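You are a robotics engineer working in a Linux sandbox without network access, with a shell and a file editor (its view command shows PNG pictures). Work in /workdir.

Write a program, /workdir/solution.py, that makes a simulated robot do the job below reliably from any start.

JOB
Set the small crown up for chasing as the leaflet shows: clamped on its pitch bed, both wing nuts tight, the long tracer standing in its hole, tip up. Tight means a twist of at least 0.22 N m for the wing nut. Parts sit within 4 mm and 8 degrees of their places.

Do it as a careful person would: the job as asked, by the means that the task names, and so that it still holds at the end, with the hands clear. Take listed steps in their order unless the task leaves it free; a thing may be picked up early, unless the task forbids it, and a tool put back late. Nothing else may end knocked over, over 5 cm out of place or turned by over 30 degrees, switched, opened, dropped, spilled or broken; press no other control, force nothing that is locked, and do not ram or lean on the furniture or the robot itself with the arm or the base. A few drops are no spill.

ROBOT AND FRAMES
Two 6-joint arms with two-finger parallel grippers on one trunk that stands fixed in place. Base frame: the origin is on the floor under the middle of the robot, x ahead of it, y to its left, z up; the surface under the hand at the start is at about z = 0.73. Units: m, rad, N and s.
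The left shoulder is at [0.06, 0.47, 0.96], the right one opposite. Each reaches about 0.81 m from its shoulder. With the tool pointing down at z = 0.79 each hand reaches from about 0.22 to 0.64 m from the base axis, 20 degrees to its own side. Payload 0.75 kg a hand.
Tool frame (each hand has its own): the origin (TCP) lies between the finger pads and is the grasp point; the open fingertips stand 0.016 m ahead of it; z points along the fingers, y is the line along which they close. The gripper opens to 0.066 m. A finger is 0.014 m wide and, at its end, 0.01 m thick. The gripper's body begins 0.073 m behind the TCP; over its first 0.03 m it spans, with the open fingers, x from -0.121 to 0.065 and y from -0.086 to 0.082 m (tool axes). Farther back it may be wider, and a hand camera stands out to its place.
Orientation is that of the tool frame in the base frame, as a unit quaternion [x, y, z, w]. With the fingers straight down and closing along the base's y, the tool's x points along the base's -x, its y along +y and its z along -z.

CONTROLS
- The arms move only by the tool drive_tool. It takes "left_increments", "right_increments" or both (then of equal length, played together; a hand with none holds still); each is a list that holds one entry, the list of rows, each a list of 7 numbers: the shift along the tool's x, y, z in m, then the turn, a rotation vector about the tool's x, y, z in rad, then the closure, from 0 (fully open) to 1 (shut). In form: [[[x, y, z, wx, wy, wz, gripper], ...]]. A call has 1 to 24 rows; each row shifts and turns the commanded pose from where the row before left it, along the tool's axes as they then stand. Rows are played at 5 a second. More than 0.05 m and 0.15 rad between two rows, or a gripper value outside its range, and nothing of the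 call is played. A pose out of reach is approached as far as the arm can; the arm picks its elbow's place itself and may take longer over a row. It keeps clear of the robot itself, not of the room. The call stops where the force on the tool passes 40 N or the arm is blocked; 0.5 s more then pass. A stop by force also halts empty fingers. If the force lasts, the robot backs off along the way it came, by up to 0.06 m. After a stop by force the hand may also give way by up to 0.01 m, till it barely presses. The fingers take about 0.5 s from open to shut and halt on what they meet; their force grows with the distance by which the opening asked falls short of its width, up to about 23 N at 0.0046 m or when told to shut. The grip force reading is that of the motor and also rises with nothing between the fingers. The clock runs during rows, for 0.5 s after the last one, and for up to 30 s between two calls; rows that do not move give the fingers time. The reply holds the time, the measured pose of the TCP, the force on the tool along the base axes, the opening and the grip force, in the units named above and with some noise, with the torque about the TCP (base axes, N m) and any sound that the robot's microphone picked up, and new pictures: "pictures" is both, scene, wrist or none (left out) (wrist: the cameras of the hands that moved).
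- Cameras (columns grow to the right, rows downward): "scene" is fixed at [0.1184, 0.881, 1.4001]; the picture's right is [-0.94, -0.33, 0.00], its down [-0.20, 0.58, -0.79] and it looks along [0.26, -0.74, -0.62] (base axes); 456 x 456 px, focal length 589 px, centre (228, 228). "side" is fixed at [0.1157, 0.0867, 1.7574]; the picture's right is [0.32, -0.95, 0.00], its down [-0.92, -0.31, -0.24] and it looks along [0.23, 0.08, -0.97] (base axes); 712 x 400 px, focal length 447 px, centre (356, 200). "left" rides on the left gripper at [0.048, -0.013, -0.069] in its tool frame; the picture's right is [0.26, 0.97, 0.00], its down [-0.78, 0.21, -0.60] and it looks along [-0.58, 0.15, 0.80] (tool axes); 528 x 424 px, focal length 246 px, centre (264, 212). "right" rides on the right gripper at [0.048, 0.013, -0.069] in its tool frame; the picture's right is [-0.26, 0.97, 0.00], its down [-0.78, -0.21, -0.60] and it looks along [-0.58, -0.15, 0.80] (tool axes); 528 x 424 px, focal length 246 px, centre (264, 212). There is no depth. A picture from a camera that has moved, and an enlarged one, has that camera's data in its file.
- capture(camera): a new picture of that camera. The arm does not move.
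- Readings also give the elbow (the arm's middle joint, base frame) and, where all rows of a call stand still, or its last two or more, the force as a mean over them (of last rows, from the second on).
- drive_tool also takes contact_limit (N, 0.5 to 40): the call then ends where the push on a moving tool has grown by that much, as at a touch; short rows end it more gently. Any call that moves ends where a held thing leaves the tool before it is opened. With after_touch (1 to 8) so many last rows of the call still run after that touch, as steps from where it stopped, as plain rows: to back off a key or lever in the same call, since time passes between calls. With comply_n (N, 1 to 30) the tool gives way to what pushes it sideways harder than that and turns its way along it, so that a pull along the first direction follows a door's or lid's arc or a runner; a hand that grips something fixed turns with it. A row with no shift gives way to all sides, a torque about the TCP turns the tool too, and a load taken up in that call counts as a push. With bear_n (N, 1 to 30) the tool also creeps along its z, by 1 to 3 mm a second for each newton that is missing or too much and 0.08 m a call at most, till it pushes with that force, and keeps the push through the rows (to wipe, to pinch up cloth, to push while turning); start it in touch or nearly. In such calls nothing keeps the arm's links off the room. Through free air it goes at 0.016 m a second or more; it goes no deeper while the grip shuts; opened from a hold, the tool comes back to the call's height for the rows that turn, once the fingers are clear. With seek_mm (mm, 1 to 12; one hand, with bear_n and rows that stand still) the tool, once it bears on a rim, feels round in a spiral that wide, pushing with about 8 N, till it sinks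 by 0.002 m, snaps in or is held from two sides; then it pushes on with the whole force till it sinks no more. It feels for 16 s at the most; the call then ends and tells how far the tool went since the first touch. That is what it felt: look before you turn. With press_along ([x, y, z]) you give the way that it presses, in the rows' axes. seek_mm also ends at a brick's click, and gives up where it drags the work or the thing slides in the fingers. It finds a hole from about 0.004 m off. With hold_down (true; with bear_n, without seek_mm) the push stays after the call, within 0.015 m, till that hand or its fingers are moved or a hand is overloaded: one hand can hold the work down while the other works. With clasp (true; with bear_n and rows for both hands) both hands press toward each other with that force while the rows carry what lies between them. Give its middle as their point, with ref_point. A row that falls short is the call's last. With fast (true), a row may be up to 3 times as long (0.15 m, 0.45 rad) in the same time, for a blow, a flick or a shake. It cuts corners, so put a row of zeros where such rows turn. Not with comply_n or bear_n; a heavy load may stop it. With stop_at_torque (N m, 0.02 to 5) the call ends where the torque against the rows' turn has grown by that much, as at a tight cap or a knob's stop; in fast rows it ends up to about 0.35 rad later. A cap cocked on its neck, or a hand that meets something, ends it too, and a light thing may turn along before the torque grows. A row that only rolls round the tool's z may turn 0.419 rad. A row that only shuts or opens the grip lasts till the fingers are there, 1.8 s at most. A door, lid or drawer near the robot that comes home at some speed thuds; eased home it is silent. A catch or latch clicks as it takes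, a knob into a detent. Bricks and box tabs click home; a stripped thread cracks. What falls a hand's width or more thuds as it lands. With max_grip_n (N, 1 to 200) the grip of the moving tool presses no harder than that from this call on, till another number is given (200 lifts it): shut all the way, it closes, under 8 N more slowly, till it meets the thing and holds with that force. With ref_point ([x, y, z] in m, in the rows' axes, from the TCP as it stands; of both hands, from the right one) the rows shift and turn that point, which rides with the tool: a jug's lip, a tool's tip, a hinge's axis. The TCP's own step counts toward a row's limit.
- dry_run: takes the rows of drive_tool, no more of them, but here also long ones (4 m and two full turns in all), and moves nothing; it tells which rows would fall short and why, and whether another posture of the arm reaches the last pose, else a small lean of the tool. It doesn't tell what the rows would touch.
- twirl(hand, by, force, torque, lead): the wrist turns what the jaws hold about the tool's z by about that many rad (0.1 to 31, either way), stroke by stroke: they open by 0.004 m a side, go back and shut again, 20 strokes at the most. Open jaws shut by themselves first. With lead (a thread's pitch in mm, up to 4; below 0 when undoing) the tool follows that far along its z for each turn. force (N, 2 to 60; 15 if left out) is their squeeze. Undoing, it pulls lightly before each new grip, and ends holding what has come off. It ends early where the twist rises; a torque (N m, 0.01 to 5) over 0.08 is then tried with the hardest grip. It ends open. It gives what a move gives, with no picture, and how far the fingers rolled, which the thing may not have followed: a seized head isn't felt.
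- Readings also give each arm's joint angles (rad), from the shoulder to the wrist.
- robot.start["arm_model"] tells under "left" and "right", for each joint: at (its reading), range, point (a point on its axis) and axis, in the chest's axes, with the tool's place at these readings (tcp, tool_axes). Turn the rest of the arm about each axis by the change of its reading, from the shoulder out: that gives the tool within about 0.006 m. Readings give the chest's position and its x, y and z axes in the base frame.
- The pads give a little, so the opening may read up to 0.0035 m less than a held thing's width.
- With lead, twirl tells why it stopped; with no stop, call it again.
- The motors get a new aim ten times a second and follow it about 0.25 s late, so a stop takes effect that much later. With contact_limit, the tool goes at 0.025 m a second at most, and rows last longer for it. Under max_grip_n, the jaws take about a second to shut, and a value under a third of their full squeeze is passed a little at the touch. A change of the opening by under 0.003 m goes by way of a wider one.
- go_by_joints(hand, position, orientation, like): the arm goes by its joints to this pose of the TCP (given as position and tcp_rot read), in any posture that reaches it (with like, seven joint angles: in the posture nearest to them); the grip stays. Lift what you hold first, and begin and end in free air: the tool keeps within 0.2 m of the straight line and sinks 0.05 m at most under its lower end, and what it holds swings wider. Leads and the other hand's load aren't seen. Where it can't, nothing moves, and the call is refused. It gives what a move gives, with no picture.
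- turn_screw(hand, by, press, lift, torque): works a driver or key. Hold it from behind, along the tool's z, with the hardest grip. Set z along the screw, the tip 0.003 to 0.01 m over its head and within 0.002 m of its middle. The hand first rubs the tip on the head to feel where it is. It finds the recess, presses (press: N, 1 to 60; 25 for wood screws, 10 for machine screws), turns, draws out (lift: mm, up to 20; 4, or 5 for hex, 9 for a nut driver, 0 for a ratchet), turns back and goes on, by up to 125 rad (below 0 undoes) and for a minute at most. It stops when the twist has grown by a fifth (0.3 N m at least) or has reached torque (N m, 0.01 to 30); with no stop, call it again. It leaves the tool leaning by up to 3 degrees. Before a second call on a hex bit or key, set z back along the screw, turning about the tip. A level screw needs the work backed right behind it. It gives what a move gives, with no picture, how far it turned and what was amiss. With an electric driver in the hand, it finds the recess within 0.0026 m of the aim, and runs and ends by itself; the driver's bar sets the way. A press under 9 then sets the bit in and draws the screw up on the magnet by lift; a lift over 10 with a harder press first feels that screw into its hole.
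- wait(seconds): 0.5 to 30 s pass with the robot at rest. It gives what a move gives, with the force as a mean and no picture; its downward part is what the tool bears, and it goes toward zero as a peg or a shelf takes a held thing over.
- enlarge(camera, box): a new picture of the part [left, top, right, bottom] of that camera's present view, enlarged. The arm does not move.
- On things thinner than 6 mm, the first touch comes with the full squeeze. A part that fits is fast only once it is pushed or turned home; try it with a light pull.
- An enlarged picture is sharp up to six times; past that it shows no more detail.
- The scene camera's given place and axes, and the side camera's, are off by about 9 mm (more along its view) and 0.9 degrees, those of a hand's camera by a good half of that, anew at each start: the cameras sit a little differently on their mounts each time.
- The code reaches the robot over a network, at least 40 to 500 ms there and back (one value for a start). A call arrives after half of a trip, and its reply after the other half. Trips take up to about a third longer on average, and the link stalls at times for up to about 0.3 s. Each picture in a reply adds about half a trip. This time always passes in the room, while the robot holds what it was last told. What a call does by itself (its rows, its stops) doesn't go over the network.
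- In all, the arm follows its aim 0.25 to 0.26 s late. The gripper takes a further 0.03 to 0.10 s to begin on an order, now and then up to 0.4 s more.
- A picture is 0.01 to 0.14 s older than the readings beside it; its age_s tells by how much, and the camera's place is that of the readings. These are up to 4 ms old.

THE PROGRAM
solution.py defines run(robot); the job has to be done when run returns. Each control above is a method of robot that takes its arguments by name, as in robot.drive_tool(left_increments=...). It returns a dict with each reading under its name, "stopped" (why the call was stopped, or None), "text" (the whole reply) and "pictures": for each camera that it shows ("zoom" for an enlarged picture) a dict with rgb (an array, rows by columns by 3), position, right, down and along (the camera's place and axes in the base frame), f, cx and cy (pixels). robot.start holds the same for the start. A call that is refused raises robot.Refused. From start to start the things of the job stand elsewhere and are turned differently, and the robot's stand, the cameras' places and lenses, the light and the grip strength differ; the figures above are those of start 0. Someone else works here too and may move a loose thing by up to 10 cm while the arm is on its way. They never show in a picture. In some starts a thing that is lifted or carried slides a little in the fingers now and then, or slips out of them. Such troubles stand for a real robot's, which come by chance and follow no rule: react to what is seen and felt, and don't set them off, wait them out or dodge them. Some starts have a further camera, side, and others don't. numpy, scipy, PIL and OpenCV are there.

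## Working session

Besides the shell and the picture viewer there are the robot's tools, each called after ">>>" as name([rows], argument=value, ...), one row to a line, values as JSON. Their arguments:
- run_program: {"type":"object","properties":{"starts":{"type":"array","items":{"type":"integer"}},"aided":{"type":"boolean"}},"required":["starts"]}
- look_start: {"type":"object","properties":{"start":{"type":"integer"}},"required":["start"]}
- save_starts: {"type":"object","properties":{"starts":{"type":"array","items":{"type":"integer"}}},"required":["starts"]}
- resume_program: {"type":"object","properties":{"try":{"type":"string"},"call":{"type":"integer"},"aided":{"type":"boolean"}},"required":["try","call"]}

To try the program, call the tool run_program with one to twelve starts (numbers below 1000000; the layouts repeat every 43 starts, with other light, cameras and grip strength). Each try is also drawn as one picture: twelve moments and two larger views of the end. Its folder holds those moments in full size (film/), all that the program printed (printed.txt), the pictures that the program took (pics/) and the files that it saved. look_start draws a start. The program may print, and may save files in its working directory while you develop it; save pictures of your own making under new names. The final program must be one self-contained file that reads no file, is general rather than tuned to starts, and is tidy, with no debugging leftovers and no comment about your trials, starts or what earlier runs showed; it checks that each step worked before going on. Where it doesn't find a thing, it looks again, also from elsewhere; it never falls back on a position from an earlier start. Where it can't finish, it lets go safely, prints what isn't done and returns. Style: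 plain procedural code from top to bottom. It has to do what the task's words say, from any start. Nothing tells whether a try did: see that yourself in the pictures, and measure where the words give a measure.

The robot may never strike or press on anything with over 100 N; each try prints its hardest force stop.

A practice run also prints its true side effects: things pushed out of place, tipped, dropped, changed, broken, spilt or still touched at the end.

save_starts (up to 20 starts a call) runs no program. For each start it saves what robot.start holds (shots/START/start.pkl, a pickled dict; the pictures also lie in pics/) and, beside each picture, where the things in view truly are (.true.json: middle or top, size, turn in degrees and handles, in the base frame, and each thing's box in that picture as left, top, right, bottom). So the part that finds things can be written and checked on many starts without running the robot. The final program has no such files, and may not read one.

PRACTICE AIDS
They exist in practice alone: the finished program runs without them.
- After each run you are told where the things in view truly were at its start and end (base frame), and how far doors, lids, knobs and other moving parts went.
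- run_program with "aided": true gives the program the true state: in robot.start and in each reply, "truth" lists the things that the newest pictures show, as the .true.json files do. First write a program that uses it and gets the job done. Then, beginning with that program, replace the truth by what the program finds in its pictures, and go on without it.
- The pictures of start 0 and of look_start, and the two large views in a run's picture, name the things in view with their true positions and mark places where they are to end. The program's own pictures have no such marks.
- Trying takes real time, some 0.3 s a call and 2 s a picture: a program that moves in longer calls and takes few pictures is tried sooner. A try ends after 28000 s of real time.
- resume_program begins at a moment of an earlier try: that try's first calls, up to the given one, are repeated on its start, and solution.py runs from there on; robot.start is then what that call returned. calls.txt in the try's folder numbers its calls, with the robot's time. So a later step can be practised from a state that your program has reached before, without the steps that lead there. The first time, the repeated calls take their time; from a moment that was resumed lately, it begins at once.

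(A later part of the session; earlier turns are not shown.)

```bash
cd /workdir && cat src/a_*.py src/b_*.py src/c_*.py
```

```text
"""Sets the small crown up for chasing: bed, crown, bar, two wing nuts, tracer.

All places are kept in the work frame: the origin lies on the board under the middle of the clamp's base, y points
from the square hole toward the studs and z points up. Shapes are written in mm, everything else in m and rad.
"""
import cv2
import numpy as np
from scipy.spatial import ConvexHull
from scipy.spatial.transform import Rotation

MM = 0.001
DEG = np.pi / 180
HANDS = ('left', 'right')
SIDE = {'left': -1, 'right': 1}
OTHER = {'left': 'right', 'right': 'left'}


# ---------------------------------------------------------------- poses

def shift(x=0.0, y=0.0, z=0.0):
    pose = np.eye(4)
    pose[:3, 3] = x, y, z
    return pose


def spin(axis, angle):
    """The turn about x, y or z (axis 0, 1 or 2)."""
    pose = np.eye(4)
    i, j = (axis + 1) % 3, (axis + 2) % 3
    pose[i, i] = pose[j, j] = np.cos(angle)
    pose[j, i] = np.sin(angle)
    pose[i, j] = -pose[j, i]
    return pose


def to_pose(six):
    """The pose of a shift and a rotation vector."""
    pose = shift(*six[:3])
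    pose[:3, :3] = cv2.Rodrigues(np.array(six[3:], float))[0]
    return pose


def to_six(pose):
    return np.r_[pose[:3, 3], Rotation.from_matrix(pose[:3, :3]).as_rotvec()]


def inv(pose):
    return np.linalg.inv(pose)


def norm(vectors):
    return np.linalg.norm(vectors, axis=-1)


def unit(vectors):
    return vectors / (norm(vectors)[..., None] + 1e-12)


def apply(pose, points):
    return np.asarray(points) @ pose[:3, :3].T + pose[:3, 3]


def nudged(pose, six):
    """The pose shifted, and turned about its own origin, along the outer axes."""
    return shift(*pose[:3, 3]) @ to_pose(six) @ shift(*-pose[:3, 3]) @ pose


def between(start, end):
    """The nudge that leads from one pose to another."""
    return np.r_[end[:3, 3] - start[:3, 3], Rotation.from_matrix(end[:3, :3] @ start[:3, :3].T).as_rotvec()]


# ---------------------------------------------------------------- shapes

def solid(points, drawn=True):
    """The convex body round these points: its faces, and its edges with the normals of the two faces at each."""
    hull = ConvexHull(np.array(points, float) * MM)
    faces = hull.equations
    i, k = np.nonzero(hull.neighbors > np.arange(len(faces))[:, None])
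    j = hull.neighbors[i, k]
    bend = (faces[i, :3] * faces[j, :3]).sum(1)
    ends = [hull.points[hull.simplices[i, (k + n) % 3]] for n in (1, 2)]
    edges = np.stack(ends + [faces[i, :3], faces[j, :3]], 1)
    keep = (bend < 0.99999) & drawn
    return dict(faces=np.unique(faces.round(7), axis=0), edges=edges[keep], sharp=bend[keep] < 0.8,
                corners=hull.points[hull.vertices])


def block(xs, ys, zs, drawn=True):
    return solid([(x, y, z) for x in xs for y in ys for z in zs], drawn)


def circle(radius, z, x=0, y=0):
    angles = np.arange(24) * 15 * DEG
    return np.c_[x + 1.006 * radius * np.cos(angles), y + 1.006 * radius * np.sin(angles), np.full(24, z)]


def lathed(profile, x=0, y=0, drawn=True):
    return solid(np.vstack([circle(radius, z, x, y) for radius, z in profile]), drawn)


def rim(loop, normal=(0, 0, 1)):
    """The rim of a hole in a face."""
    loop = np.array(loop, float) * MM
    normals = np.tile(normal, (len(loop), 1))
    return dict(faces=None, edges=np.stack([loop, np.roll(loop, -1, 0), normals, normals], 1),
                sharp=np.ones(len(loop), bool), corners=loop)


def oblong(xs, ys, z):
    return [(xs[0], ys[0], z), (xs[1], ys[0], z), (xs[1], ys[1], z), (xs[0], ys[1], z)]


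def behind(points, eye, shape, pose, margin=-0.0001):
    """Which of the points the shape hides from the eye."""
    points, eye = apply(inv(pose), points), apply(inv(pose), eye)
    hidden = np.zeros(len(points), bool)
    for part in shape:
        faces = part['faces']
        if faces is not None:
            at_point = points @ faces[:, :3].T + faces[:, 3] - margin
            at_eye = faces[:, :3] @ eye + faces[:, 3] - margin
            crossing = at_point / (at_point - at_eye + 1e-15)
            enters = np.where(at_point > 0, np.where(at_eye < 0, crossing, 2), 0).max(1)
            leaves = np.where((at_point <= 0) & (at_eye > 0), crossing, 1).min(1)
            hidden |= enters < leaves
    return hidden


def outline(shape, pose, eye, spacing):
    """Points on the edges seen from the eye, about `spacing` rad apart, each with the way across the edge."""
    near = apply(inv(pose), eye)
    edges = np.concatenate([part['edges'] for part in shape])
    sharp = np.concatenate([part['sharp'] for part in shape])
    facing = ((near - edges[:, :1]) * edges[:, 2:]).sum(2) > 0
    edges = edges[(facing[:, 0] != facing[:, 1]) | (facing.all(1) & sharp)]
    along, sight = edges[:, 1] - edges[:, 0], near - edges[:, :2].mean(1)
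    lengths = norm(np.cross(along, sight)) / (sight ** 2).sum(1) / spacing
    ends = np.r_[0, np.cumsum(lengths)]
    steps = np.arange(0.5, ends[-1], max(1, ends[-1] / 4000))
    i = np.searchsorted(ends, steps) - 1
    points = edges[i, 0] + along[i] * ((steps - ends[i]) / lengths[i])[:, None]
    across = unit(np.cross(along[i], near - points))
    across *= np.where((across * (edges[i, 2] + edges[i, 3])).sum(1) < 0, -1, 1)[:, None]
    points, across = apply(pose, points), across @ pose[:3, :3].T
    seen = ~behind(points, eye, shape, pose)
    return points[seen], across[seen]


# ---------------------------------------------------------------- the things of the job

STUDS = ((-68.0, 46.0), (68.0, 46.0))
BASE = [block((-85, 85), (-120, 120), (8.1, 31.6)),
        block((-87, 87), (-122, 122), (0, 8.1), drawn=False),
        rim(oblong((-30.6, 30.6), (-32.7, 82.8), 31.7)),
        rim(oblong((-7.4, 7.4), (-92.4, -77.6), 31.7))]
BASE += [lathed(profile, x, y) for x, y in STUDS for profile in (
    ((11.8, 31.6), (11.8, 36.4)), ((7.8, 36.4), (7.8, 103.1)), ((3.95, 103.1), (3.95, 122.3), (2.95, 123.8)))]
BED = [block((-27.8, 27.8), (-54.8, 54.8), (0.3, 29.7))]
CROWN = [lathed(profile) for profile in (
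    ((1, -47), (9, -43), (10.5, -41), (12.5, -37), (13, -35)),
    ((13, -35), (18.5, -30), (21, -22), (20.5, -14), (19, -10)),
    ((19, -10), (21.5, -7), (20, -3)),
    ((20, -3), (24.5, 2), (28.7, 13), (29, 25), (28.5, 36), (27.5, 41), (24, 47)))]
BAR = [block((-82.5, 82.5), (-12, 12), (0, 11.7)), block((-25, 25), (-10, 10), (-3, 0), drawn=False),
       rim(circle(4.5, 11.8, -68.3)), rim(circle(4.5, 11.8, 68.3))]
WING = ((8.5, 3), (18.1, 8.1), (19.1, 10.1), (20.4, 18.4), (19.4, 20.9), (16.7, 21.9), (13, 21.9), (11, 20.6), (7, 12))
NUT = [lathed(((9.35, 0), (7.4, 12.1))), rim(circle(4.35, 12.2))]
NUT += [solid([(side * r, y, z) for r, z in WING for y in (-1.9, 1.9)]) for side in (-1, 1)]
TRACER = [block((-4.9, 4.9), (-4.9, 4.9), (-47.3, 26)),
          solid(oblong((-4.9, 4.9), (-4.9, 4.9), 26) + oblong((-0.4, 0.4), (-4.6, 4.6), 47.7))]
BOARD_X, BOARD_Y, TABLE_Z = (-150, 220), (-370, 370), -15
STANDS = [block((x - 5, x + 5), (-210, -170), (0, 12)) for x in (-25, 65)]
STANDS += [block((x - 4, x + 4), (-307, -263), (0, 18)) for x in (107, 152)]
STANDS += [block((-75, -5), (y - 5, y + 5), (0, 20)) for y in (228.5, 279)]

FINGER = [[(x, y, z) for z, xs, ys in sections for x in xs for y in ys] for sections in (
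    ((16, (-1.3, 8.7), (0, 1.4)), (-28, (-19, 16), (3, 21))),
    ((-28, (-19, 16), (3, 22)), (-58, (-31, 26), (4, 27))))]
FINGERS = [[solid(np.array(piece) * (1, side, 1)) for piece in FINGER] for side in (-1, 1)]


def fingers_at(pose, gap):
    return [(shape, pose @ shift(y=side * gap / 2)) for side, shape in zip((-1, 1), FINGERS)]


# ---------------------------------------------------------------- fitting shapes to pictures

def project(view, points):
    local = apply(inv(view['camera']), points)
    depth = np.maximum(local[..., 2:], 0.001)
    return local[..., :2] / depth * view['f'] + view['centre']


def sample(image, pixels):
    pixels = pixels.astype(np.float32)
    return cv2.remap(image, pixels[..., 0], pixels[..., 1], cv2.INTER_LINEAR, borderMode=cv2.BORDER_REPLICATE)


def make_view(picture, camera):
    """A picture made ready for fitting: its brightness and two colour differences, and the camera's pose."""
    rgb = cv2.GaussianBlur(picture['rgb'].astype(np.float32), (0, 0), 0.7)
    mix = np.float32([[0.33, 0.33, 0.33], [1.2, -1.2, 0], [0.6, 0.6, -1.2]])
    return dict(rgb=rgb, tones=rgb @ mix.T, f=picture['f'], camera=camera, hiding=[],
                centre=np.array([picture['cx'], picture['cy']]) - 0.5)


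def in_sight(view, points, border=2):
    """Which of the points lie in the picture with nothing known in front of them."""
    pixels = project(view, points)
    seen = ((pixels > border) & (pixels < np.array(view['rgb'].shape[1::-1]) - border - 1)).all(1)
    for shape, pose in view['hiding']:
        seen[seen] = ~behind(points[seen], view['camera'][:3, 3], shape, pose, 0.0006)
    return seen


def edge_points(view, shape, pose, spacing=4):
    """The shape's visible edge points, their pixels, their normals there, and how a nudge moves them along these."""
    camera = view['camera']
    points, across = outline(shape, pose, camera[:3, 3], spacing / view['f'])
    seen = in_sight(view, points)
    points, across = points[seen], across[seen]
    flat = across @ camera[:3, :2]
    scale = view['f'] / ((points - camera[:3, 3]) @ camera[:3, 2]) / norm(flat)
    slopes = np.c_[across, np.cross(points - pose[:3, 3], across)] * scale[:, None]
    return project(view, points), unit(flat), slopes


def edge_peaks(view, pixels, normals, reach):
    """The places and strengths of the picture's edges within reach (px) across each edge point."""
    steps = np.arange(-reach - 1, reach + 1.1, 0.5)
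    profile = sample(view['tones'], pixels[:, None] + normals[:, None] * steps[:, None])
    change = norm(profile[:, 2:] - profile[:, :-2])
    before, here, after = change[:, :-2], change[:, 1:-1], change[:, 2:]
    peak = (here >= before) & (here > after)
    places = steps[2:-2] + peak * 0.25 * (before - after) / np.minimum(before - 2 * here + after, -1e-6)
    return places, peak * here ** 2 / (here ** 2 + 8 ** 2)


def fit(views, shape, pose, spread, reaches=(8, 4, 3)):
    """Moves the shape, within the covariance `spread`, onto the edges in the views.

    Returns its pose, the share of its visible edges that were found, and what the pictures tell of it (information).
    """
    prior, total = np.linalg.inv(spread), np.zeros(6)
    for reach in reaches:
        found = [(view, *edge_points(view, shape, pose)) for view in views]
        found = [(*edge_peaks(view, pixels, normals, reach), slopes) for view, pixels, normals, slopes in found
                 if len(pixels)]
        if sum(len(part[0]) for part in found) < 8:
            return pose, 0.0, np.zeros((6, 6))
        places, strengths, slopes = (np.concatenate(column) for column in zip(*found))
        step = np.zeros(6)
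        for width in np.geomspace(reach / 2, max(reach / 6, 0.6), 7):
            weights = strengths * np.exp(-0.5 * ((places - (slopes @ step)[:, None]) / width) ** 2)
            support = weights.sum(1)
            offsets = (weights * places).sum(1) / (support + 1e-9)
            support = support / (support + 0.15)
            weighted = slopes.T * support / (8 * width ** 2)
            step = np.linalg.solve(weighted @ slopes + prior, weighted @ offsets - prior @ total)
        pose, total = nudged(pose, step), total + step
    return pose, support.mean(), weighted @ slopes


def best_slide(view, shape, pose, reach):
    """The slide of the shape's outline over the picture, up to `reach` px, that meets most edges, and its score."""
    if 'edges' not in view:
        dx, dy = (cv2.Sobel(view['tones'], -1, *order) / 8 for order in ((1, 0), (0, 1)))
        change = np.stack([norm(dx * np.cos(a) + dy * np.sin(a)) for a in np.arange(8) * np.pi / 8])
        aligned = (change / (change.max(0) + 1e-6)) ** 4 * change ** 2 / (change ** 2 + 8 ** 2)
        view['edges'] = np.pad([cv2.GaussianBlur(layer, (0, 0), 1.0) for layer in aligned],
                               ((0, 0), (80, 80), (80, 80)), constant_values=0.1)
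    pixels, normals, _ = edge_points(view, shape, pose)
    if len(pixels) < 8:
        return np.zeros(2), 0.0
    layers = np.round(np.arctan2(normals[:, 1], normals[:, 0]) / np.pi * 8).astype(int) % 8
    votes = sum(view['edges'][layer, v - reach:v + reach + 1, u - reach:u + reach + 1]
                for layer, (u, v) in zip(layers, np.round(pixels).astype(int) + 80)) / len(pixels)
    v, u = np.unravel_index(votes.argmax(), votes.shape)
    return np.array([u - reach, v - reach]), votes.max()
```

```bash
cd /workdir && cat src/d_*.py src/e_*.py src/f_*.py
```

```text
# ---------------------------------------------------------------- the arms: kinematics and calibration

UPPER, CRANK, FOREARM, WRIST = 0.3, 0.06, 0.3, 0.2
LOWEST = np.array([-2.9, -1.7, 0.45, -2.85, 0.25, -2.92])
HIGHEST = np.array([2.9, 1.17, 2.95, 2.85, 2.1, 2.92])
DOWN = np.diag([-1.0, 1, -1, 1])
# How far off may be: the six joints' zeros, the hand's camera on its mount, and the arm's foot in the work frame.
DOUBT = np.r_[0.06, 0.01, 0.01, 0.05, 0.04, 0.04, [0.006] * 3, [0.009] * 3, 0.03, 0.03, 0.006, 0.001, 0.001]
WOBBLE = np.diag([0.0004] * 3 + [0.0015] * 3) ** 2

ARMS = {}
NOW = {}


def links(hand, angles):
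    """The frames of the six joints and of the tool, from the shoulder."""
    side = SIDE[hand]
    frames = [spin(2, side * angles[0])]
    for step in (spin(1, angles[1]), shift(CRANK, 0, UPPER) @ spin(1, angles[2]),
                 shift(z=FOREARM) @ spin(2, side * angles[3]), spin(1, angles[4]), spin(2, side * angles[5]),
                 shift(z=WRIST)):
        frames.append(frames[-1] @ step)
    return frames


def solve_angles(hand, poses):
    """The joint angles that bring the tool to poses given from the shoulder; the arm is straight where too far."""
    wrist = poses[..., :3, 3] - WRIST * poses[..., :3, 2]
    upper, crank = np.hypot(UPPER, CRANK), np.arctan2(CRANK, UPPER)
    bend = np.arccos(np.clip((norm(wrist) ** 2 - upper ** 2 - FOREARM ** 2) / (2 * upper * FOREARM), -1, 1))
    heading = np.arctan2(wrist[..., 1], wrist[..., 0])
    lean = (np.arctan2(norm(wrist[..., :2]), wrist[..., 2])
            - np.arctan2(FOREARM * np.sin(bend), upper + FOREARM * np.cos(bend)))
    forearm = Rotation.from_euler('ZY', np.stack([heading, lean + bend], -1).reshape(-1, 2)).as_matrix()
    rest = forearm.reshape(poses[..., :3, :3].shape).swapaxes(-1, -2) @ poses[..., :3, :3]
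    side = SIDE[hand]
    return np.stack([side * heading, lean - crank, bend + crank, side * np.arctan2(rest[..., 1, 2], rest[..., 0, 2]),
                     np.arccos(np.clip(rest[..., 2, 2], -1, 1)), side * np.arctan2(rest[..., 2, 1], -rest[..., 2, 0])],
                    -1)


def read_angles(hand):
    return np.array(NOW[hand + '_joint angles'])[[0, 1, 3, 4, 5, 6]]


def read_tool(hand):
    """The tool's pose as the motors tell it, from the shoulder."""
    pose = shift(*(NOW[hand + '_position'] - ARMS[hand]['shoulder']))
    pose[:3, :3] = Rotation.from_quat(NOW[hand + '_tcp_rot']).as_matrix()
    return pose


def read_camera(hand, picture):
    pose = shift(*(picture['position'] - ARMS[hand]['shoulder']))
    pose[:3, :3] = Rotation.from_matrix(np.array([picture[k] for k in ('right', 'down', 'along')]).T).as_matrix()
    return pose


def foot(hand, errors):
    return nudged(ARMS[hand]['foot'], np.r_[errors[12:], 0])


def heading(hand, place):
    """The way from the arm's shoulder to a place, as an angle in the work frame."""
    x, y = np.asarray(place)[:2] - ARMS[hand]['foot'][:2, 3]
    return np.arctan2(y, x)


def true_tool(hand, angles):
    """Where the tool truly is, in the work frame, when the joints read these angles."""
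    errors = ARMS[hand]['errors']
    return foot(hand, errors) @ links(hand, angles + errors[:6])[-1]


def tool(hand):
    angles = read_angles(hand)
    return true_tool(hand, angles) @ inv(links(hand, angles)[-1]) @ read_tool(hand)


def angles_for(hand, poses):
    """The joint readings at which the tool truly has these poses in the work frame."""
    errors = ARMS[hand]['errors']
    return solve_angles(hand, inv(foot(hand, errors)) @ poses) - errors[:6]


def in_range(angles):
    return ((angles > LOWEST) & (angles < HIGHEST)).all(-1)


def mount(hand):
    """The hand's camera in the tool's frame."""
    return ARMS[hand]['mount'] @ to_pose(ARMS[hand]['errors'][6:12])


def true_camera(hand, shot, errors):
    """The camera's true pose for a shot: the joint readings, and the camera as read in the tool's frame at them."""
    angles, camera = shot
    return foot(hand, errors) @ links(hand, angles + errors[:6])[-1] @ camera @ to_pose(errors[6:12])


def camera_slopes(hand, shot):
    """The camera's pose, and how each of the arm's errors moves it, as a motion about the work frame's origin."""
    errors = ARMS[hand]['errors']
    camera = true_camera(hand, shot, errors)
    moves = [true_camera(hand, shot, errors + step) @ inv(camera) for step in np.eye(len(errors)) * 1e-6]
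    return camera, np.array([[*move[:3, 3], move[2, 1], move[0, 2], move[1, 0]] for move in moves]).T / 1e-6


def learn_errors(hand):
    """Finds the arm's errors from all its sightings of the base."""
    arm = ARMS[hand]
    for turn in range(2):
        information, pull = np.diag(DOUBT ** -2), -arm['errors'] / DOUBT ** 2
        for shot, seen, weight in arm['sightings']:
            camera, slopes = camera_slopes(hand, shot)
            miss = to_six(seen @ inv(camera))
            if turn:
                weight = weight / (1 + (miss @ weight @ miss / 25) ** 2)
            information, pull = information + slopes.T @ weight @ slopes, pull + slopes.T @ weight @ miss
        arm['spread'] = np.linalg.inv(information)
        arm['errors'] = arm['errors'] + arm['spread'] @ pull


def note_sighting(hand, shot, seen, information):
    weight = np.linalg.inv(np.linalg.inv(information + 1e-3 * np.eye(6)) + WOBBLE)
    sightings = ARMS[hand]['sightings']
    sightings.append((shot, seen, weight))
    del sightings[12:-12]
    learn_errors(hand)


def set_up_arms(start):
    NOW.update(start)
    for hand in HANDS:
        ARMS[hand] = arm = dict(shoulder=start['chest position'] + np.array([0.06, -0.47 * SIDE[hand], 0]),
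                                errors=np.zeros(len(DOUBT)), spread=np.diag(DOUBT ** 2), sightings=[],
                                grip=0.0, held=None, trim=np.zeros(6))
        arm['foot'] = shift(*arm['shoulder'])
        arm['aim'] = read_tool(hand)
        arm['mount'] = inv(read_tool(hand)) @ read_camera(hand, start['pictures'][hand])


# ---------------------------------------------------------------- keeping clear

ROOM = [block(BOARD_X, BOARD_Y, (-60, 0)), block((-150, 700), (-900, 900), (-90, TABLE_Z)),
        block((-150, 700), (440, 900), (-90, 130)),
        solid([(x, y, z) for x, z in ((228, TABLE_Z), (360, 250), (450, TABLE_Z)) for y in (-300, 300)])]
ROOM += [lathed(((7.5, 103), (7.5, 123.8)), x, y) for x, y in STUDS]
THINGS = {}


def skin(corners, spacing):
    """Points all over the six-sided body with these eight corners (mm)."""
    corners = np.array(corners, float).reshape(2, 2, 2, 3)
    counts = [int(norm(np.diff(corners, axis=axis)).max() / spacing) + 2 for axis in range(3)]
    shares = [np.linspace((1, 0), (0, 1), count) for count in counts]
    points = np.einsum('ai,bj,ck,ijkd->abcd', *shares, corners)
    outer = np.ones(counts, bool)
    outer[1:-1, 1:-1, 1:-1] = False
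    return points[outer] * MM


def box_skin(xs, ys, zs, spacing=14):
    return skin([(x, y, z) for x in xs for y in ys for z in zs], spacing)


FINGER_SKIN = np.vstack([skin(piece, 8) for piece in FINGER])
BODY_SKIN = np.vstack([box_skin((-25, 25), (-86, 86), (-105, -72), 11), box_skin((-35, 35), (-35, 35), (-235, -105), 24),
                       box_skin((25, 65), (-26, 26), (-92, -66), 11), box_skin((-121, -35), (-32, 32), (-150, -88))])


def hand_skin(gap):
    return np.vstack([BODY_SKIN, FINGER_SKIN + (0, gap / 2, 0), FINGER_SKIN * (1, -1, 1) - (0, gap / 2, 0)])


def shape_skin(shape):
    """Points on a thing's outside: its corners, and more along its long edges."""
    points = [part['corners'][::1 + len(part['corners']) // 40] for part in shape if part['faces'] is not None]
    for edge in np.concatenate([part['edges'] for part in shape]):
        if norm(edge[1] - edge[0]) > 0.02:
            points.append(np.linspace(edge[0], edge[1], int(norm(edge[1] - edge[0]) / 0.008)))
    return np.vstack(points)


def obstacles(but=None):
    """The convex parts of all that stands about, each with its box in the work frame."""
    bodies = [(ROOM + BASE + STANDS, np.eye(4))]
    bodies += [(thing['shape'], thing['pose']) for thing in THINGS.values()
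               if thing is not but and thing['pose'] is not None]
    return [part for shape, pose in bodies for part in placed_parts(shape, pose)]


def placed_parts(shape, pose):
    corners = [(part['faces'], apply(pose, part['corners'])) for part in shape if part['faces'] is not None]
    return [(faces @ inv(pose), points.min(0), points.max(0)) for faces, points in corners]


def clearance(points, parts, enough=0.03):
    """How near the points come to the parts, up to `enough`."""
    low, high, nearest = points.min(0) - enough, points.max(0) + enough, enough
    for faces, part_low, part_high in parts:
        if (part_low < high).all() and (part_high > low).all():
            near = points[((points > part_low - enough) & (points < part_high + enough)).all(1)]
            if len(near):
                nearest = min(nearest, (near @ faces[:, :3].T + faces[:, 3]).max(1).min())
    return nearest


def moving_skin(hand):
    """The hand as it is now, with what it holds."""
    held = ARMS[hand]['held']
    points = hand_skin(NOW[hand + '_finger_gap'])
    return points if held is None else np.vstack([points, apply(held['in_hand'], shape_skin(held['shape']))])


# ---------------------------------------------------------------- moving

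ROBOT = {}


def call(control, **arguments):
    reply = getattr(ROBOT['robot'], control)(**arguments)
    NOW.update(reply)
    return reply


def grip_for(gap):
    return float(np.clip(1 - gap / 0.066, 0, 1))


def play(hand, aims, rest=0, **options):
    """Leads the commanded pose through the aims, a row each; tells whether the arm went all the way."""
    arm = ARMS[hand]
    aims = [arm['aim'], *aims]
    rows = [[*to_six(inv(start) @ end).tolist(), arm['grip']] for start, end in zip(aims, aims[1:])]
    rows += [[0, 0, 0, 0, 0, 0, arm['grip']]] * rest
    for first in range(0, len(rows), 24):
        reply = call('drive_tool', **{hand + '_increments': [rows[first:first + 24]]}, **options)
        if reply['stopped'] or 'out of reach' in reply['text']:
            arm['aim'] = read_tool(hand)
            return False
    arm['aim'] = aims[-1]
    return True


def set_grip(hand, grip, **options):
    ARMS[hand]['grip'] = grip
    return play(hand, [], rest=1, **options)


def play_angles(hand, waypoints, stride=0.04, turn=0.14, **options):
    """Leads the commanded joint angles through the waypoints, in rows no longer than a stride and a turn."""
    aims, start = [], solve_angles(hand, ARMS[hand]['aim'])
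    for end in waypoints:
        count = 1
        while True:
            poses = [links(hand, angles)[-1] for angles in np.linspace(start, end, count + 1)]
            steps = np.array([between(a, b) for a, b in zip(poses, poses[1:])])
            excess = max(norm(steps[:, :3]).max() / stride, norm(steps[:, 3:]).max() / turn,
                         np.abs(end - start).max() / count / 0.2)
            if excess <= 1:
                break
            count = max(count + 1, int(count * excess))
        aims += poses[1:]
        start = end
    return play(hand, aims, **options)


def dead_band(hand, angles):
    """The middle and half width of the band by which each joint's command leads its reading, for sag and friction."""
    reach = norm((links(hand, angles)[5] @ shift(z=0.06))[:2, 3])
    middle = np.array([0, 9 - 38 * reach, 2, 0, -3.5, 0]) * MM + ARMS[hand]['trim']
    return middle, np.array([4, 30 * reach - 2, 7, 2.5, 2.5, 4]) * MM


def follow(hand, waypoints, learn=True, **options):
    """Takes the joints' readings through the waypoints, commanding as much beyond each as friction holds them back."""
    arm = ARMS[hand]
    start = at = solve_angles(hand, read_tool(hand))
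    lead, commands = solve_angles(hand, arm['aim']) - at, []
    for angles in waypoints:
        middle, half = dead_band(hand, angles)
        change = angles - at
        way = np.sign(change) * (np.abs(change) > 0.0008)
        edge = middle + way * half * np.where(np.abs(change) > 0.02, 1, 0.75)
        short = ((edge - lead) * way > 0) | (np.abs(change) > 0.02)
        lead, at = np.where(short, edge, lead), angles
        commands.append(np.maximum(angles + lead, LOWEST - 0.1))
    went = play_angles(hand, commands, **options)
    if went and learn:
        at = solve_angles(hand, read_tool(hand))
        moved = ((at - start) * way > 0.003) | (np.abs(change) > 0.02)
        arm['trim'] = np.clip(arm['trim'] + 0.4 * moved * (commands[-1] - at - middle - way * half), -0.05, 0.05)
    return went


def slide(hand, goal, stride=0.012, **options):
    """Moves the tool along a straight line."""
    start = tool(hand)
    way = between(start, goal)
    count = int(max(norm(way[:3]) / stride, norm(way[3:]) / 0.1)) + 1
    poses = np.array([nudged(start, way * share) for share in np.arange(1, count + 1) / count])
    return follow(hand, angles_for(hand, poses), **options)


def settle(hand, goal, within=0.001, tries=6, point=(0, 0, 0)):
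    """Corrects the tool's pose till a point that rides with it is within so much of its place; returns the miss."""
    for attempt in range(tries + 1):
        miss = apply(goal, point) - apply(tool(hand), point)
        turned = norm(between(tool(hand), goal)[3:])
        if attempt == tries or (norm(miss * (1, 1, 0.6)) < within and turned < 12 * within):
            return miss
        slide(hand, goal, rest=1)


def push(hand, six, rest=0):
    """Nudges the commanded pose along the work frame's axes."""
    axes = np.kron(np.eye(2), (read_tool(hand) @ inv(tool(hand)))[:3, :3])
    return play(hand, [nudged(ARMS[hand]['aim'], axes @ six)], rest=rest)


def lower(hand, goal, point, press=0.0):
    """Sinks to a pose in short steps that keep a point over its place; returns how far the point stays short of it.

    It ends there, or once the command has gone `press` deeper than the tool has followed.
    """
    behind_by = 0.0
    for _ in range(20):
        miss = apply(goal, point) - apply(tool(hand), point)
        if miss[2] > -0.0008 or behind_by > press + 0.004:
            break
        step, height = np.clip(-miss[2], 0.0015, 0.003), apply(tool(hand), point)[2]
        if not push(hand, np.r_[0.7 * miss[:2], -step, 0.5 * between(tool(hand), goal)[3:]]):
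            break
        sunk = height - apply(tool(hand), point)[2]
        behind_by = behind_by + step - sunk if sunk < 0.4 * step else 0.0
    return apply(goal, point) - apply(tool(hand), point)


def roll(hand, angle, step=0.41, **options):
    """Turns the wrist alone, till its joint is commanded to this angle about the tool's z."""
    aim = ARMS[hand]['aim']
    by = angle - SIDE[hand] * solve_angles(hand, aim)[5]
    count = int(abs(by) / step) + 1
    return play(hand, [aim @ spin(2, by * (k + 1) / count) for k in range(count)], **options)


def route(hand, goal):
    """Joint waypoints to the goal angles that keep the hand and its load clear, rising no more than needed."""
    start, points, parts = read_angles(hand), moving_skin(hand), obstacles()

    def room(angles):
        return clearance(apply(true_tool(hand, angles), points), parts)

    def free(begin, end, least):
        count = int(np.abs(end - begin) @ (0.6, 0.6, 0.5, 0.25, 0.25, 0.13) / 0.015) + 3
        return all(room(angles) > least for angles in np.linspace(begin, end, count)[1:-1])

    rise = np.array([0, -1, 0, 0, 0, 0])
    at_start, at_goal = min(room(start), 0.018) - 0.003, min(room(goal), 0.018) - 0.003
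    if free(start, goal, min(at_start, at_goal, 0.015) if np.abs(goal - start).max() < 0.3 else 0.018):
        return [goal]
    for height in (0.05, 0.1, 0.16, 0.24, 0.33, 0.45, 0.6):
        for up, down in ((height, 0), (0, height), (height, height / 3), (height / 3, height), (height, height)):
            first, second = start + up * rise, goal + down * rise
            if free(first, second, 0.02) and free(start, first, at_start) and free(second, goal, at_goal):
                return [first] * (up > 0) + [second] * (down > 0) + [goal]
    return None


def travel(hand, goal, **options):
    """Takes the tool to a pose by a clear way; tells whether it got there."""
    angles = angles_for(hand, goal)
    waypoints = route(hand, angles) if in_range(angles) else None
    if waypoints is None:
        return False
    stride = 0.04 if ARMS[hand]['held'] is None else 0.025
    return follow(hand, waypoints, stride=stride, rest=1, **options)


def park(hand):
    """Puts the arm up and out of the way, on its own side."""
    angles = np.array([0.15, -0.35, 1.95, 0, 1.45, 0.15])
    if np.abs(read_angles(hand) - angles)[:3].max() > 0.1:
        travel(hand, true_tool(hand, angles))
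```

```bash
cd /workdir && cat src/g_*.py src/h_*.py src/j_*.py src/k_*.py
```

```text
# ---------------------------------------------------------------- looking

# Colours against the board's, as the middle and half width of log(red/green), log(green/blue) and log brightness.
COLOURS = {'red': ((0.52, 0.27, -0.3), (0.19, 0.17, 1.2)), 'wood': ((0.19, 0.34, 0.0), (0.08, 0.12, 1.2)),
           'brass': ((0.22, 0.9, -0.3), (0.17, 0.42, 1.2)), 'silver': ((0.05, 0.13, 0.4), (0.07, 0.085, 0.8)),
           'pitch': ((0.045, 0.11, -1.1), (0.07, 0.08, 0.8)), 'steel': ((0.05, 0.15, -0.4), (0.08, 0.1, 0.8))}


def log_colour(rgb):
    logs = np.log(rgb + 8)
    return np.stack([logs[..., 0] - logs[..., 1], logs[..., 1] - logs[..., 2], logs.mean(-1)], -1)


def likeness(view, colour, pixels):
    middle, width = COLOURS[colour]
    off = (log_colour(sample(view['rgb'], pixels)) - view['board'] - middle) / width
    return np.exp(-(off ** 4).sum(-1))


def grid(xs, ys, z, spacing):
    x, y = np.meshgrid(np.arange(*xs, spacing), np.arange(*ys, spacing), indexing='ij')
    return np.stack([x, y, np.full(x.shape, z)], -1)


def balance(hand, view):
    """Notes the board's colour in this view, or keeps the last one where little of the board is seen."""
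    points = grid((-0.14, 0.21), (-0.36, 0.36), 0, 0.008).reshape(-1, 3)
    points = points[in_sight(view, points)]
    board = ARMS[hand].setdefault('board', np.array([-0.025, -0.01, 4.83]))
    if len(points) > 30:
        colours = log_colour(sample(view['rgb'], project(view, points)[None]))[0]
        for width in ((0.1, 0.1, 0.6), (0.03, 0.03, 0.5)):
            near = colours[(np.abs(colours - board) < width).all(1)]
            board = np.median(near, 0) if len(near) > 25 else board
    ARMS[hand]['board'] = view['board'] = board


def aim_view(hand, view):
    """Gives the view its camera's true pose, and the fingers that hide part of it."""
    view['camera'] = true_camera(hand, view['shot'], ARMS[hand]['errors'])
    view['tool'] = view['camera'] @ inv(mount(hand))
    view['hiding'] = fingers_at(view['tool'], NOW[hand + '_finger_gap'])


def read_view(hand, picture):
    view, angles = make_view(picture, None), read_angles(hand)
    view['shot'] = angles, inv(links(hand, angles)[-1]) @ read_camera(hand, picture)
    aim_view(hand, view)
    balance(hand, view)
    return view


def past(view, but=None):
    """The view with the base and the known things added to what hides part of it."""
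    bodies = [] if but is BASE else [(BASE, np.eye(4))]
    for thing in THINGS.values():
        if thing is not but and thing['pose'] is not None:
            bodies.append((thing['shape'], thing['pose']))
    for hand in HANDS:
        held = ARMS[hand]['held']
        if held is not None and held is not but:
            bodies.append((held['shape'], tool(hand) @ held['in_hand']))
    return dict(view, hiding=view['hiding'] + bodies)


def sight_base(hand, view):
    """Fits the base in the view and learns the arm's errors from it; tells whether the base was found."""
    camera, slopes = camera_slopes(hand, view['shot'])
    spread = slopes @ ARMS[hand]['spread'] @ slopes.T + 4 * WOBBLE
    seen = past(view, BASE)
    pixels, _, moves = edge_points(seen, BASE, np.eye(4))
    if len(pixels) < 100:
        return False
    doubt = np.sqrt(((moves @ spread) * moves).sum(1).mean())
    fits = []
    for roll in ((-3, 0, 3) if doubt > 4 else (0,)):
        base = camera @ spin(2, roll * DEG) @ inv(camera)
        if doubt > 2:
            du, dv = best_slide(seen, BASE, base, int(min(4 * doubt, 60)))[0] * 0.85 / view['f']
            base = camera @ to_pose([0, 0, 0, -dv, du, 0]) @ inv(camera) @ base
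        fits.append(fit([seen], BASE, base, spread, (12, 6, 4, 3) if doubt > 2 else (6, 3, 3)))
    base, score, information = max(fits, key=lambda found: found[1])
    if score < 0.62:
        return False
    note_sighting(hand, view['shot'], inv(base) @ camera, information)
    aim_view(hand, view)
    balance(hand, view)
    return True


def snap(hand):
    """A view from where the hand is."""
    return read_view(hand, call('capture', camera=hand)['pictures'][hand])


def close_up(hand, view, points, most=4):
    """An enlarged view of these points, if that is worth a picture."""
    size = np.array(view['rgb'].shape[1::-1])
    pixels = project(view, points)
    zoom = min(most, *(size / (np.ptp(pixels, axis=0) + 24)))
    if zoom < 1.5:
        return view
    corner = np.clip((pixels.min(0) + pixels.max(0) - size / zoom) / 2, 0, size - size / zoom)
    box = [int(side) for side in (*corner, *(corner + size / zoom))]
    return read_view(hand, call('enlarge', camera=hand, box=box)['pictures']['zoom'])


def view_pose(hand, target, distance, roll=None, lean=0.0, swing=0.0, above=0.02):
    """The tool pose, of those that are reached and clear, that best sees the target from this far.

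    Roll is the tool's heading in the work frame; lean and swing tip it away from the shoulder and across that way.
    """
    out = heading(hand, target)
    rolls = out + np.arange(-150, 151, 30) * DEG if roll is None else roll + np.array([0, -20, 20, -40, 40]) * DEG
    sight = apply(mount(hand), distance * np.array([0, -np.sin(21 * DEG), np.cos(21 * DEG)]))
    poses, costs = [], []
    for extra in np.arange(-10, 51, 6) * DEG:
        for turn in rolls:
            pose = spin(2, out) @ spin(1, -lean - extra) @ spin(0, swing) @ spin(2, turn - out) @ DOWN
            poses.append(shift(*target) @ pose @ shift(*-sight))
            costs.append(2 * abs(extra) + (0 if roll is None else abs(turn - roll)))
    angles = angles_for(hand, np.array(poses))
    costs = costs + 0.1 * np.abs(angles - read_angles(hand)).max(1)
    points, parts = moving_skin(hand), obstacles()
    for k in np.argsort(costs):
        if in_range(angles[k]) and clearance(apply(poses[k], points), parts, 0.06) >= above:
            return poses[k]
    return None


def look(hand, target, distance, **options):
    """Goes to look at a point and returns the view, or None where the arm cannot."""
    pose = view_pose(hand, np.asarray(target, float), distance, **options)
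    if pose is None or not travel(hand, pose):
        return None
    return snap(hand)


def spot_base(views, floor):
    """The base's rough pose, from where the views show its red wood near the floor pose; None if they do not."""
    plane = apply(floor, grid((-0.35, 0.35), (-0.6, 0.6), 0.031, 0.005))
    red = np.zeros(plane.shape[:2], np.float32)
    for view in views:
        seen = in_sight(view, plane.reshape(-1, 3)).reshape(red.shape)
        red += seen * (2 * likeness(view, 'red', project(view, plane)) - 1)
    around = grid((-0.17, 0.171), (-0.17, 0.171), 0, 0.005)
    best = (0.3, None)
    for yaw in np.arange(-90, 90, 3) * DEG:
        outside = (np.abs(apply(spin(2, -yaw), around))[..., :2] - (0.085, 0.12)).max(-1)
        kernel = np.where(outside < 0, 1.0, np.where(outside < 0.025, -0.5, 0))
        votes = cv2.filter2D(red, -1, kernel / np.abs(kernel).sum(), borderType=cv2.BORDER_CONSTANT)
        if votes.max() > best[0]:
            x, y, _ = plane.reshape(-1, 3)[votes.argmax()]
            best = (votes.max(), shift(x, y, floor[2, 3]) @ spin(2, yaw))
    return best[1]


def find_base(start):
    """Looks for the base, sweeping the arms over the table if need be, and makes its frame the work frame."""
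    views = [read_view(hand, start['pictures'][hand]) for hand in HANDS]
    for hand, turn in ((None, 0), ('left', 0.6), ('right', 0.6), ('left', 1.0), ('right', 1.0), ('left', 0.2)):
        if hand:
            park(OTHER[hand])
            follow(hand, [np.array([turn, 0.2, 1.35, 0, 1.45, 0])], rest=1)
            views.append(snap(hand))
        base = spot_base(views, shift(0.45, 0, 0.7445))
        if base is not None:
            for arm in ARMS.values():
                arm['foot'] = inv(base) @ arm['foot']
            return True
    return False


def calibrate(hand):
    """Learns the arm's errors by looking at the base from many sides; tells whether they are known well enough."""
    arm = ARMS[hand]
    park(OTHER[hand])
    for distance, roll, lean, swing in ((0.36, 0, 0, 0), (0.33, 70, 0, 12), (0.27, 130, 15, 25), (0.26, 10, 35, 0),
                                        (0.27, -130, 15, -25), (0.3, -70, 0, -12), (0.22, 0, 0, 0),
                                        (0.33, 40, 20, -20), (0.33, -40, 20, 20), (0.3, 100, 0, 0), (0.3, -100, 0, 0)):
        view = look(hand, (0, 0.015, 0.04), distance, roll=heading(hand, (0, 0)) + roll * DEG, lean=lean * DEG,
                    swing=swing * DEG, above=0.05)
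        base = None if view is None or arm['sightings'] else spot_base([view], np.eye(4))
        if base is not None:
            arm['foot'] = inv(base) @ arm['foot']
            aim_view(hand, view)
        if view is not None:
            sight_base(hand, view)
        if len(arm['sightings']) >= 7:
            break
    return len(arm['sightings']) >= 4


# ---------------------------------------------------------------- the loose parts: how they rest, are held and end

PINCH = np.array([3.5, 0, 10]) * MM
ALONG_X = spin(2, 90 * DEG) @ DOWN
LYING = spin(1, 90 * DEG)


def pinches(point, way, width, leans, cost=0.0, slack=20):
    """Grasps at a point of a part (mm): `way` turns the tool into the part's frame, and it leans in the fingers' plane."""
    frame = shift(*np.array(point) * MM) @ way
    return [dict(tool=frame @ spin(1, lean * DEG) @ spin(2, flip) @ shift(*-PINCH), width=width * MM, cost=cost,
                 gap=min(width + slack, 66) * MM) for lean in leans for flip in (0, np.pi)]


def turns(pose, count):
    return [pose @ spin(2, 2 * np.pi * k / count) for k in range(count)]


# rests: the poses in which a part lies on a flat top; footprint: the half sizes of what it then stands on;
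# rise: how far over its place it is clear of what it is set into.
KINDS = {
    'bed': dict(shape=BED, colour='pitch', rests=[np.eye(4)], footprint=(0.028, 0.055), rise=0.012,
                grasps=pinches((0, 0, 22), ALONG_X, 55.6, range(-50, 51, 10))
                + pinches((0, -8, 22), ALONG_X, 55.6, range(-20, 21, 10), 0.3)),
    'crown': dict(shape=CROWN, colour='silver', rests=[shift(z=0.0265) @ spin(1, 80 * DEG)], footprint=(0.05, 0.05),
                  rise=0.02, grasps=pinches((0, 0, 14), LYING, 57.5, range(-40, 41, 10))),
    'bar': dict(shape=BAR, colour='wood', rests=[shift(z=0.003)], footprint=(0.03, 0.012), rise=0.024,
                grasps=pinches((0, 0, 6.5), DOWN, 24, range(-40, 41, 10))),
    'nut': dict(shape=NUT, colour='brass', rests=[np.eye(4), shift(z=0.0092) @ spin(0, 99 * DEG)],
                footprint=(0.012, 0.012), rise=0.012,
                grasps=pinches((0, 0, 9.5), DOWN, 17.5, range(-30, 31, 10))
                + pinches((0, 0, 17.5), ALONG_X, 40.8, range(-40, 41, 10), 0.3)
                + pinches((0, 2.5, 17.5), ALONG_X, 40.8, range(30, 121, 10), 0.6, 9)
                + pinches((14, 0, 18), DOWN, 3.8, range(-30, 31, 15), 1.5, 10)
                + pinches((-14, 0, 18), DOWN, 3.8, range(-30, 31, 15), 1.5, 10)),
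    'tracer': dict(shape=TRACER, colour='steel', rests=[shift(z=0.0049) @ LYING], footprint=(0.047, 0.005), rise=0.028,
                   grasps=pinches((0, 0, -2), LYING, 9.8, range(-20, 56, 5))
                   + pinches((-3.5, 0, 2), LYING, 9.8, range(-20, 56, 5), 0.4)),
}


def new_thing(name, kind):
    THINGS[name] = dict(KINDS[kind], name=name, kind=kind, pose=None)
    return THINGS[name]


# ---------------------------------------------------------------- planning grasps and places in between

HOVER = 0.045


def open_gap(grasp, letting_go=False):
    return min(grasp['width'] + 0.006, 0.066) if letting_go else grasp['gap']


def reach_costs(hand, tools, rise):
    """How awkward these tool poses are for the arm, there and a rise higher; infinite where it cannot take them."""
    angles = [angles_for(hand, shift(z=height) @ tools) for height in (0, rise)]
    lean = np.arccos(np.clip(-tools[..., 2, 2], -1, 1))
    margin = np.minimum(*(np.minimum(at - LOWEST, HIGHEST - at) for at in angles))
    cost = (lean / 0.7) ** 2 + (np.clip(1 - margin / (0.2, 0.2, 0.35, 0.2, 0.3, 0.3), 0, None) ** 2).sum(-1)
    return np.where((margin > 0.03).all(-1) & (lean < 62 * DEG), cost, np.inf)


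def room_cost(grasp, pose, parts, letting_go):
    """How cramped the open hand is at a grasp of a part in this pose; infinite where it would touch something."""
    at = pose @ grasp['tool']
    points = hand_skin(open_gap(grasp, letting_go))
    tips = points[:, 2] > 0.005
    points = apply(at, points)
    below = min(clearance(points[tips] + (0, 0, rise), parts) - (rise > 0) * 0.002 for rise in (0, 0.006))
    around = min(clearance(points[~tips] + (0, 0, rise), parts) for rise in (0, 0.015, 0.03))
    if below < 0.0003 or around < 0.003:
        return np.inf
    return max(1 - below / 0.003, 0) ** 2 + 2 * max(1 - around / 0.012, 0) ** 2


def resting_places(thing):
    """Poses in which the part could be put down, on the board or on the base, clear of everything else."""
    spots = [(x, y, 0) for x in np.arange(-0.12, 0.19, 0.03) for y in np.arange(-0.33, 0.34, 0.03)]
    spots += [(x, y, 0.0316) for x in (-0.06, -0.03, 0, 0.03, 0.06) for y in (-0.055, -0.07, -0.085, -0.1)
              if np.hypot(x, y + 0.085) > 0.025]
    corners = np.array(oblong(*((-half, half) for half in thing['footprint']), 0))
    points = shape_skin(thing['shape'])
    parts = obstacles(thing)
    around = {z: [part for part in parts if part[2][2] > z + 0.002] for z in (0, 0.0316)}
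    places = []
    for spot in spots:
        low, high = ((-0.077, -0.115), (0.077, -0.037)) if spot[2] else ((-0.135, -0.355), (0.205, 0.355))
        for place in turns(shift(*spot), 12):
            under = apply(place, corners)[:, :2]
            if (under > low).all() and (under < high).all():
                places += [place @ rest for rest in thing['rests'][:1 + (thing['pose'][2, 2] < 0.5)]
                           if clearance(apply(place @ rest, points), around[spot[2]], 0.013) > 0.012]
    return places


def cheapest_way(costs, goals):
    """The cheapest chain of (pose, hand and grasp, next pose) from pose 0 to one of the poses 1 to `goals`."""
    to_go = np.full(len(costs), np.inf)
    to_go[1:goals + 1] = 0
    stages = []
    for _ in range(3 if len(costs) > goals + 1 else 1):
        setting = costs + to_go[:, None]
        target = setting.argmin(0)
        taking = costs + setting.min(0) + 2
        stages.append((taking.argmin(1), target))
        to_go = taking.min(1)
        to_go[1:goals + 1] = 0
    way, at = [], 0
    for grasp, target in reversed(stages):
        if at == 0 or at > goals:
            way.append((at, grasp[at], target[grasp[at]]))
            at = way[-1][2]
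    return to_go[0], way


def plan(thing, goals, hands=HANDS, shunned=()):
    """The hand, the grasp and the pose for the part's next move toward one of the goals, and whether that is a goal."""
    grasps, parts = thing['grasps'], obstacles(thing)
    tools = np.array([grasp['tool'] for grasp in grasps])
    own = np.tile([grasp['cost'] for grasp in grasps], 2) / 2
    best, floors = None, {}
    for staged in (False, True):
        poses = np.array([thing['pose'], *goals, *(resting_places(thing) if staged else [])])
        costs = own + np.hstack([reach_costs(hand, poses[:, None] @ tools, HOVER) for hand in HANDS])
        for k, hand in enumerate(HANDS):
            if hand not in hands:
                costs[1:len(goals) + 1, k * len(grasps):(k + 1) * len(grasps)] = np.inf
        for place, pose in enumerate(poses[1 + len(goals):], 1 + len(goals)):
            key = tuple(pose[2].round(4))
            if key not in floors:
                top = 0.0316 * (apply(pose, shape_skin(thing['shape']))[:, 2].min() > 0.02)
                floor = placed_parts([block((-900, 900), (-900, 900), (-90, 0))], shift(z=top))
                floors[key] = np.tile([room_cost(grasp, pose, floor, False) for grasp in grasps], 2)
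            costs[place] += floors[key]
        for hand, grasp in shunned:
            costs[0, HANDS.index(hand) * len(grasps) + grasp] += 1.5
        rooms = {}
        for _ in range(1500):
            cost, way = cheapest_way(costs, len(goals))
            new = {(pose, k % len(grasps)) for start, k, end in way for pose in (start, end)} - set(rooms)
            if not new or cost == np.inf:
                break
            for pose, k in new:
                rooms[pose, k] = room_cost(grasps[k], poses[pose], parts, 0 < pose <= len(goals))
                counted = floors[tuple(poses[pose][2].round(4))][k] if pose > len(goals) else 0
                costs[pose, k::len(grasps)] += max(rooms[pose, k] - counted, 0)
        if cost < np.inf and not new:
            _, k, end = way[0]
            best = dict(hand=HANDS[k // len(grasps)], grasp=k % len(grasps), pose=poses[end], last=end <= len(goals),
                        cost=cost)
            if cost < 4.3:
                break
    return best


# ---------------------------------------------------------------- picking up and putting down

def spread_of(axes, shifts, turns):
    """The covariance of a nudge with these doubts (mm, degrees) along the axes of a pose."""
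    frame = np.kron(np.eye(2), axes[:3, :3])
    return frame @ np.diag(np.r_[np.array(shifts) * MM, np.array(turns) * DEG] ** 2) @ frame.T


def corners_of(thing, pose):
    return apply(pose, np.vstack([part['corners'] for part in thing['shape']]))


def check_held(hand, view=None):
    """Finds anew how the held part sits in the fingers; tells whether it is still there."""
    thing = ARMS[hand]['held']
    view = view or snap(hand)
    if NOW[hand + '_finger_gap'] < 0.5 * thing['width']:
        return False
    pose = view['tool'] @ thing['in_hand']
    spread = spread_of(view['tool'], (2, 0.6, 2), (2, 5, 2))
    pose, score, _ = fit([past(view, thing)], thing['shape'], pose, spread, (12, 6, 3))
    near = close_up(hand, view, corners_of(thing, pose))
    pose, score, _ = fit([past(near, thing)], thing['shape'], pose, spread, (8, 4, 3))
    thing['in_hand'] = inv(near['tool']) @ pose
    thing['score'] = score
    return True


def take(hand, thing, grasp):
    """Picks the part up; tells whether it is in the hand."""
    arm = ARMS[hand]
    park(OTHER[hand])
    arm['grip'] = grip_for(open_gap(grasp))
    if not travel(hand, shift(z=HOVER) @ thing['pose'] @ grasp['tool']):
        return False
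    view = snap(hand)
    spread = spread_of(np.eye(4), (4, 4, 0.8), (1, 1, 5))
    pose, score, _ = fit([past(view, thing)], thing['shape'], thing['pose'], spread, (16, 8, 4, 3))
    near = close_up(hand, view, corners_of(thing, pose))
    pose, thing['score'], _ = fit([past(near, thing)], thing['shape'], pose, spread, (8, 4, 3))
    thing['pose'] = pose
    goal = pose @ grasp['tool']
    settle(hand, shift(z=0.03) @ goal, 0.002, 3, PINCH)
    slide(hand, shift(z=0.004) @ goal, 0.008, rest=1)
    settle(hand, goal, 0.0012, 6, PINCH)
    set_grip(hand, 1.0)
    thing.update(in_hand=inv(tool(hand)) @ pose, pose=None, width=grasp['width'])
    thing['in_hand'][1, 3] = inv(grasp['tool'])[1, 3]
    arm['held'] = thing
    slide(hand, shift(z=HOVER) @ goal, 0.008, rest=1)
    return check_held(hand)


def let_go(hand, gap):
    arm = ARMS[hand]
    thing, arm['held'] = arm['held'], None
    thing['pose'] = tool(hand) @ thing['in_hand']
    set_grip(hand, grip_for(gap))


def bring_over(hand, pose, rise):
    """Carries the held part to so much above a pose, checking its seat in the fingers; returns the tool's goal."""
    thing = ARMS[hand]['held']
    if not travel(hand, shift(z=HOVER) @ pose @ inv(thing['in_hand'])):
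        return None
    view = snap(hand)
    sight_base(hand, view)
    if not check_held(hand, view):
        return None
    goal = pose @ inv(thing['in_hand'])
    slide(hand, shift(z=rise + 0.004) @ goal, 0.008, rest=1)
    return goal


def put(hand, pose, rise):
    thing = ARMS[hand]['held']
    goal = bring_over(hand, pose, rise)
    if goal is None:
        return False
    point = thing['in_hand'][:3, 3]
    settle(hand, shift(z=rise) @ goal, 0.0008, 8, point)
    slide(hand, shift(z=-0.002) @ goal, 0.003, rest=2, learn=False)
    let_go(hand, min(thing['width'] + 0.006, 0.066))
    slide(hand, shift(z=HOVER) @ goal, 0.01, rest=1)
    return True
```

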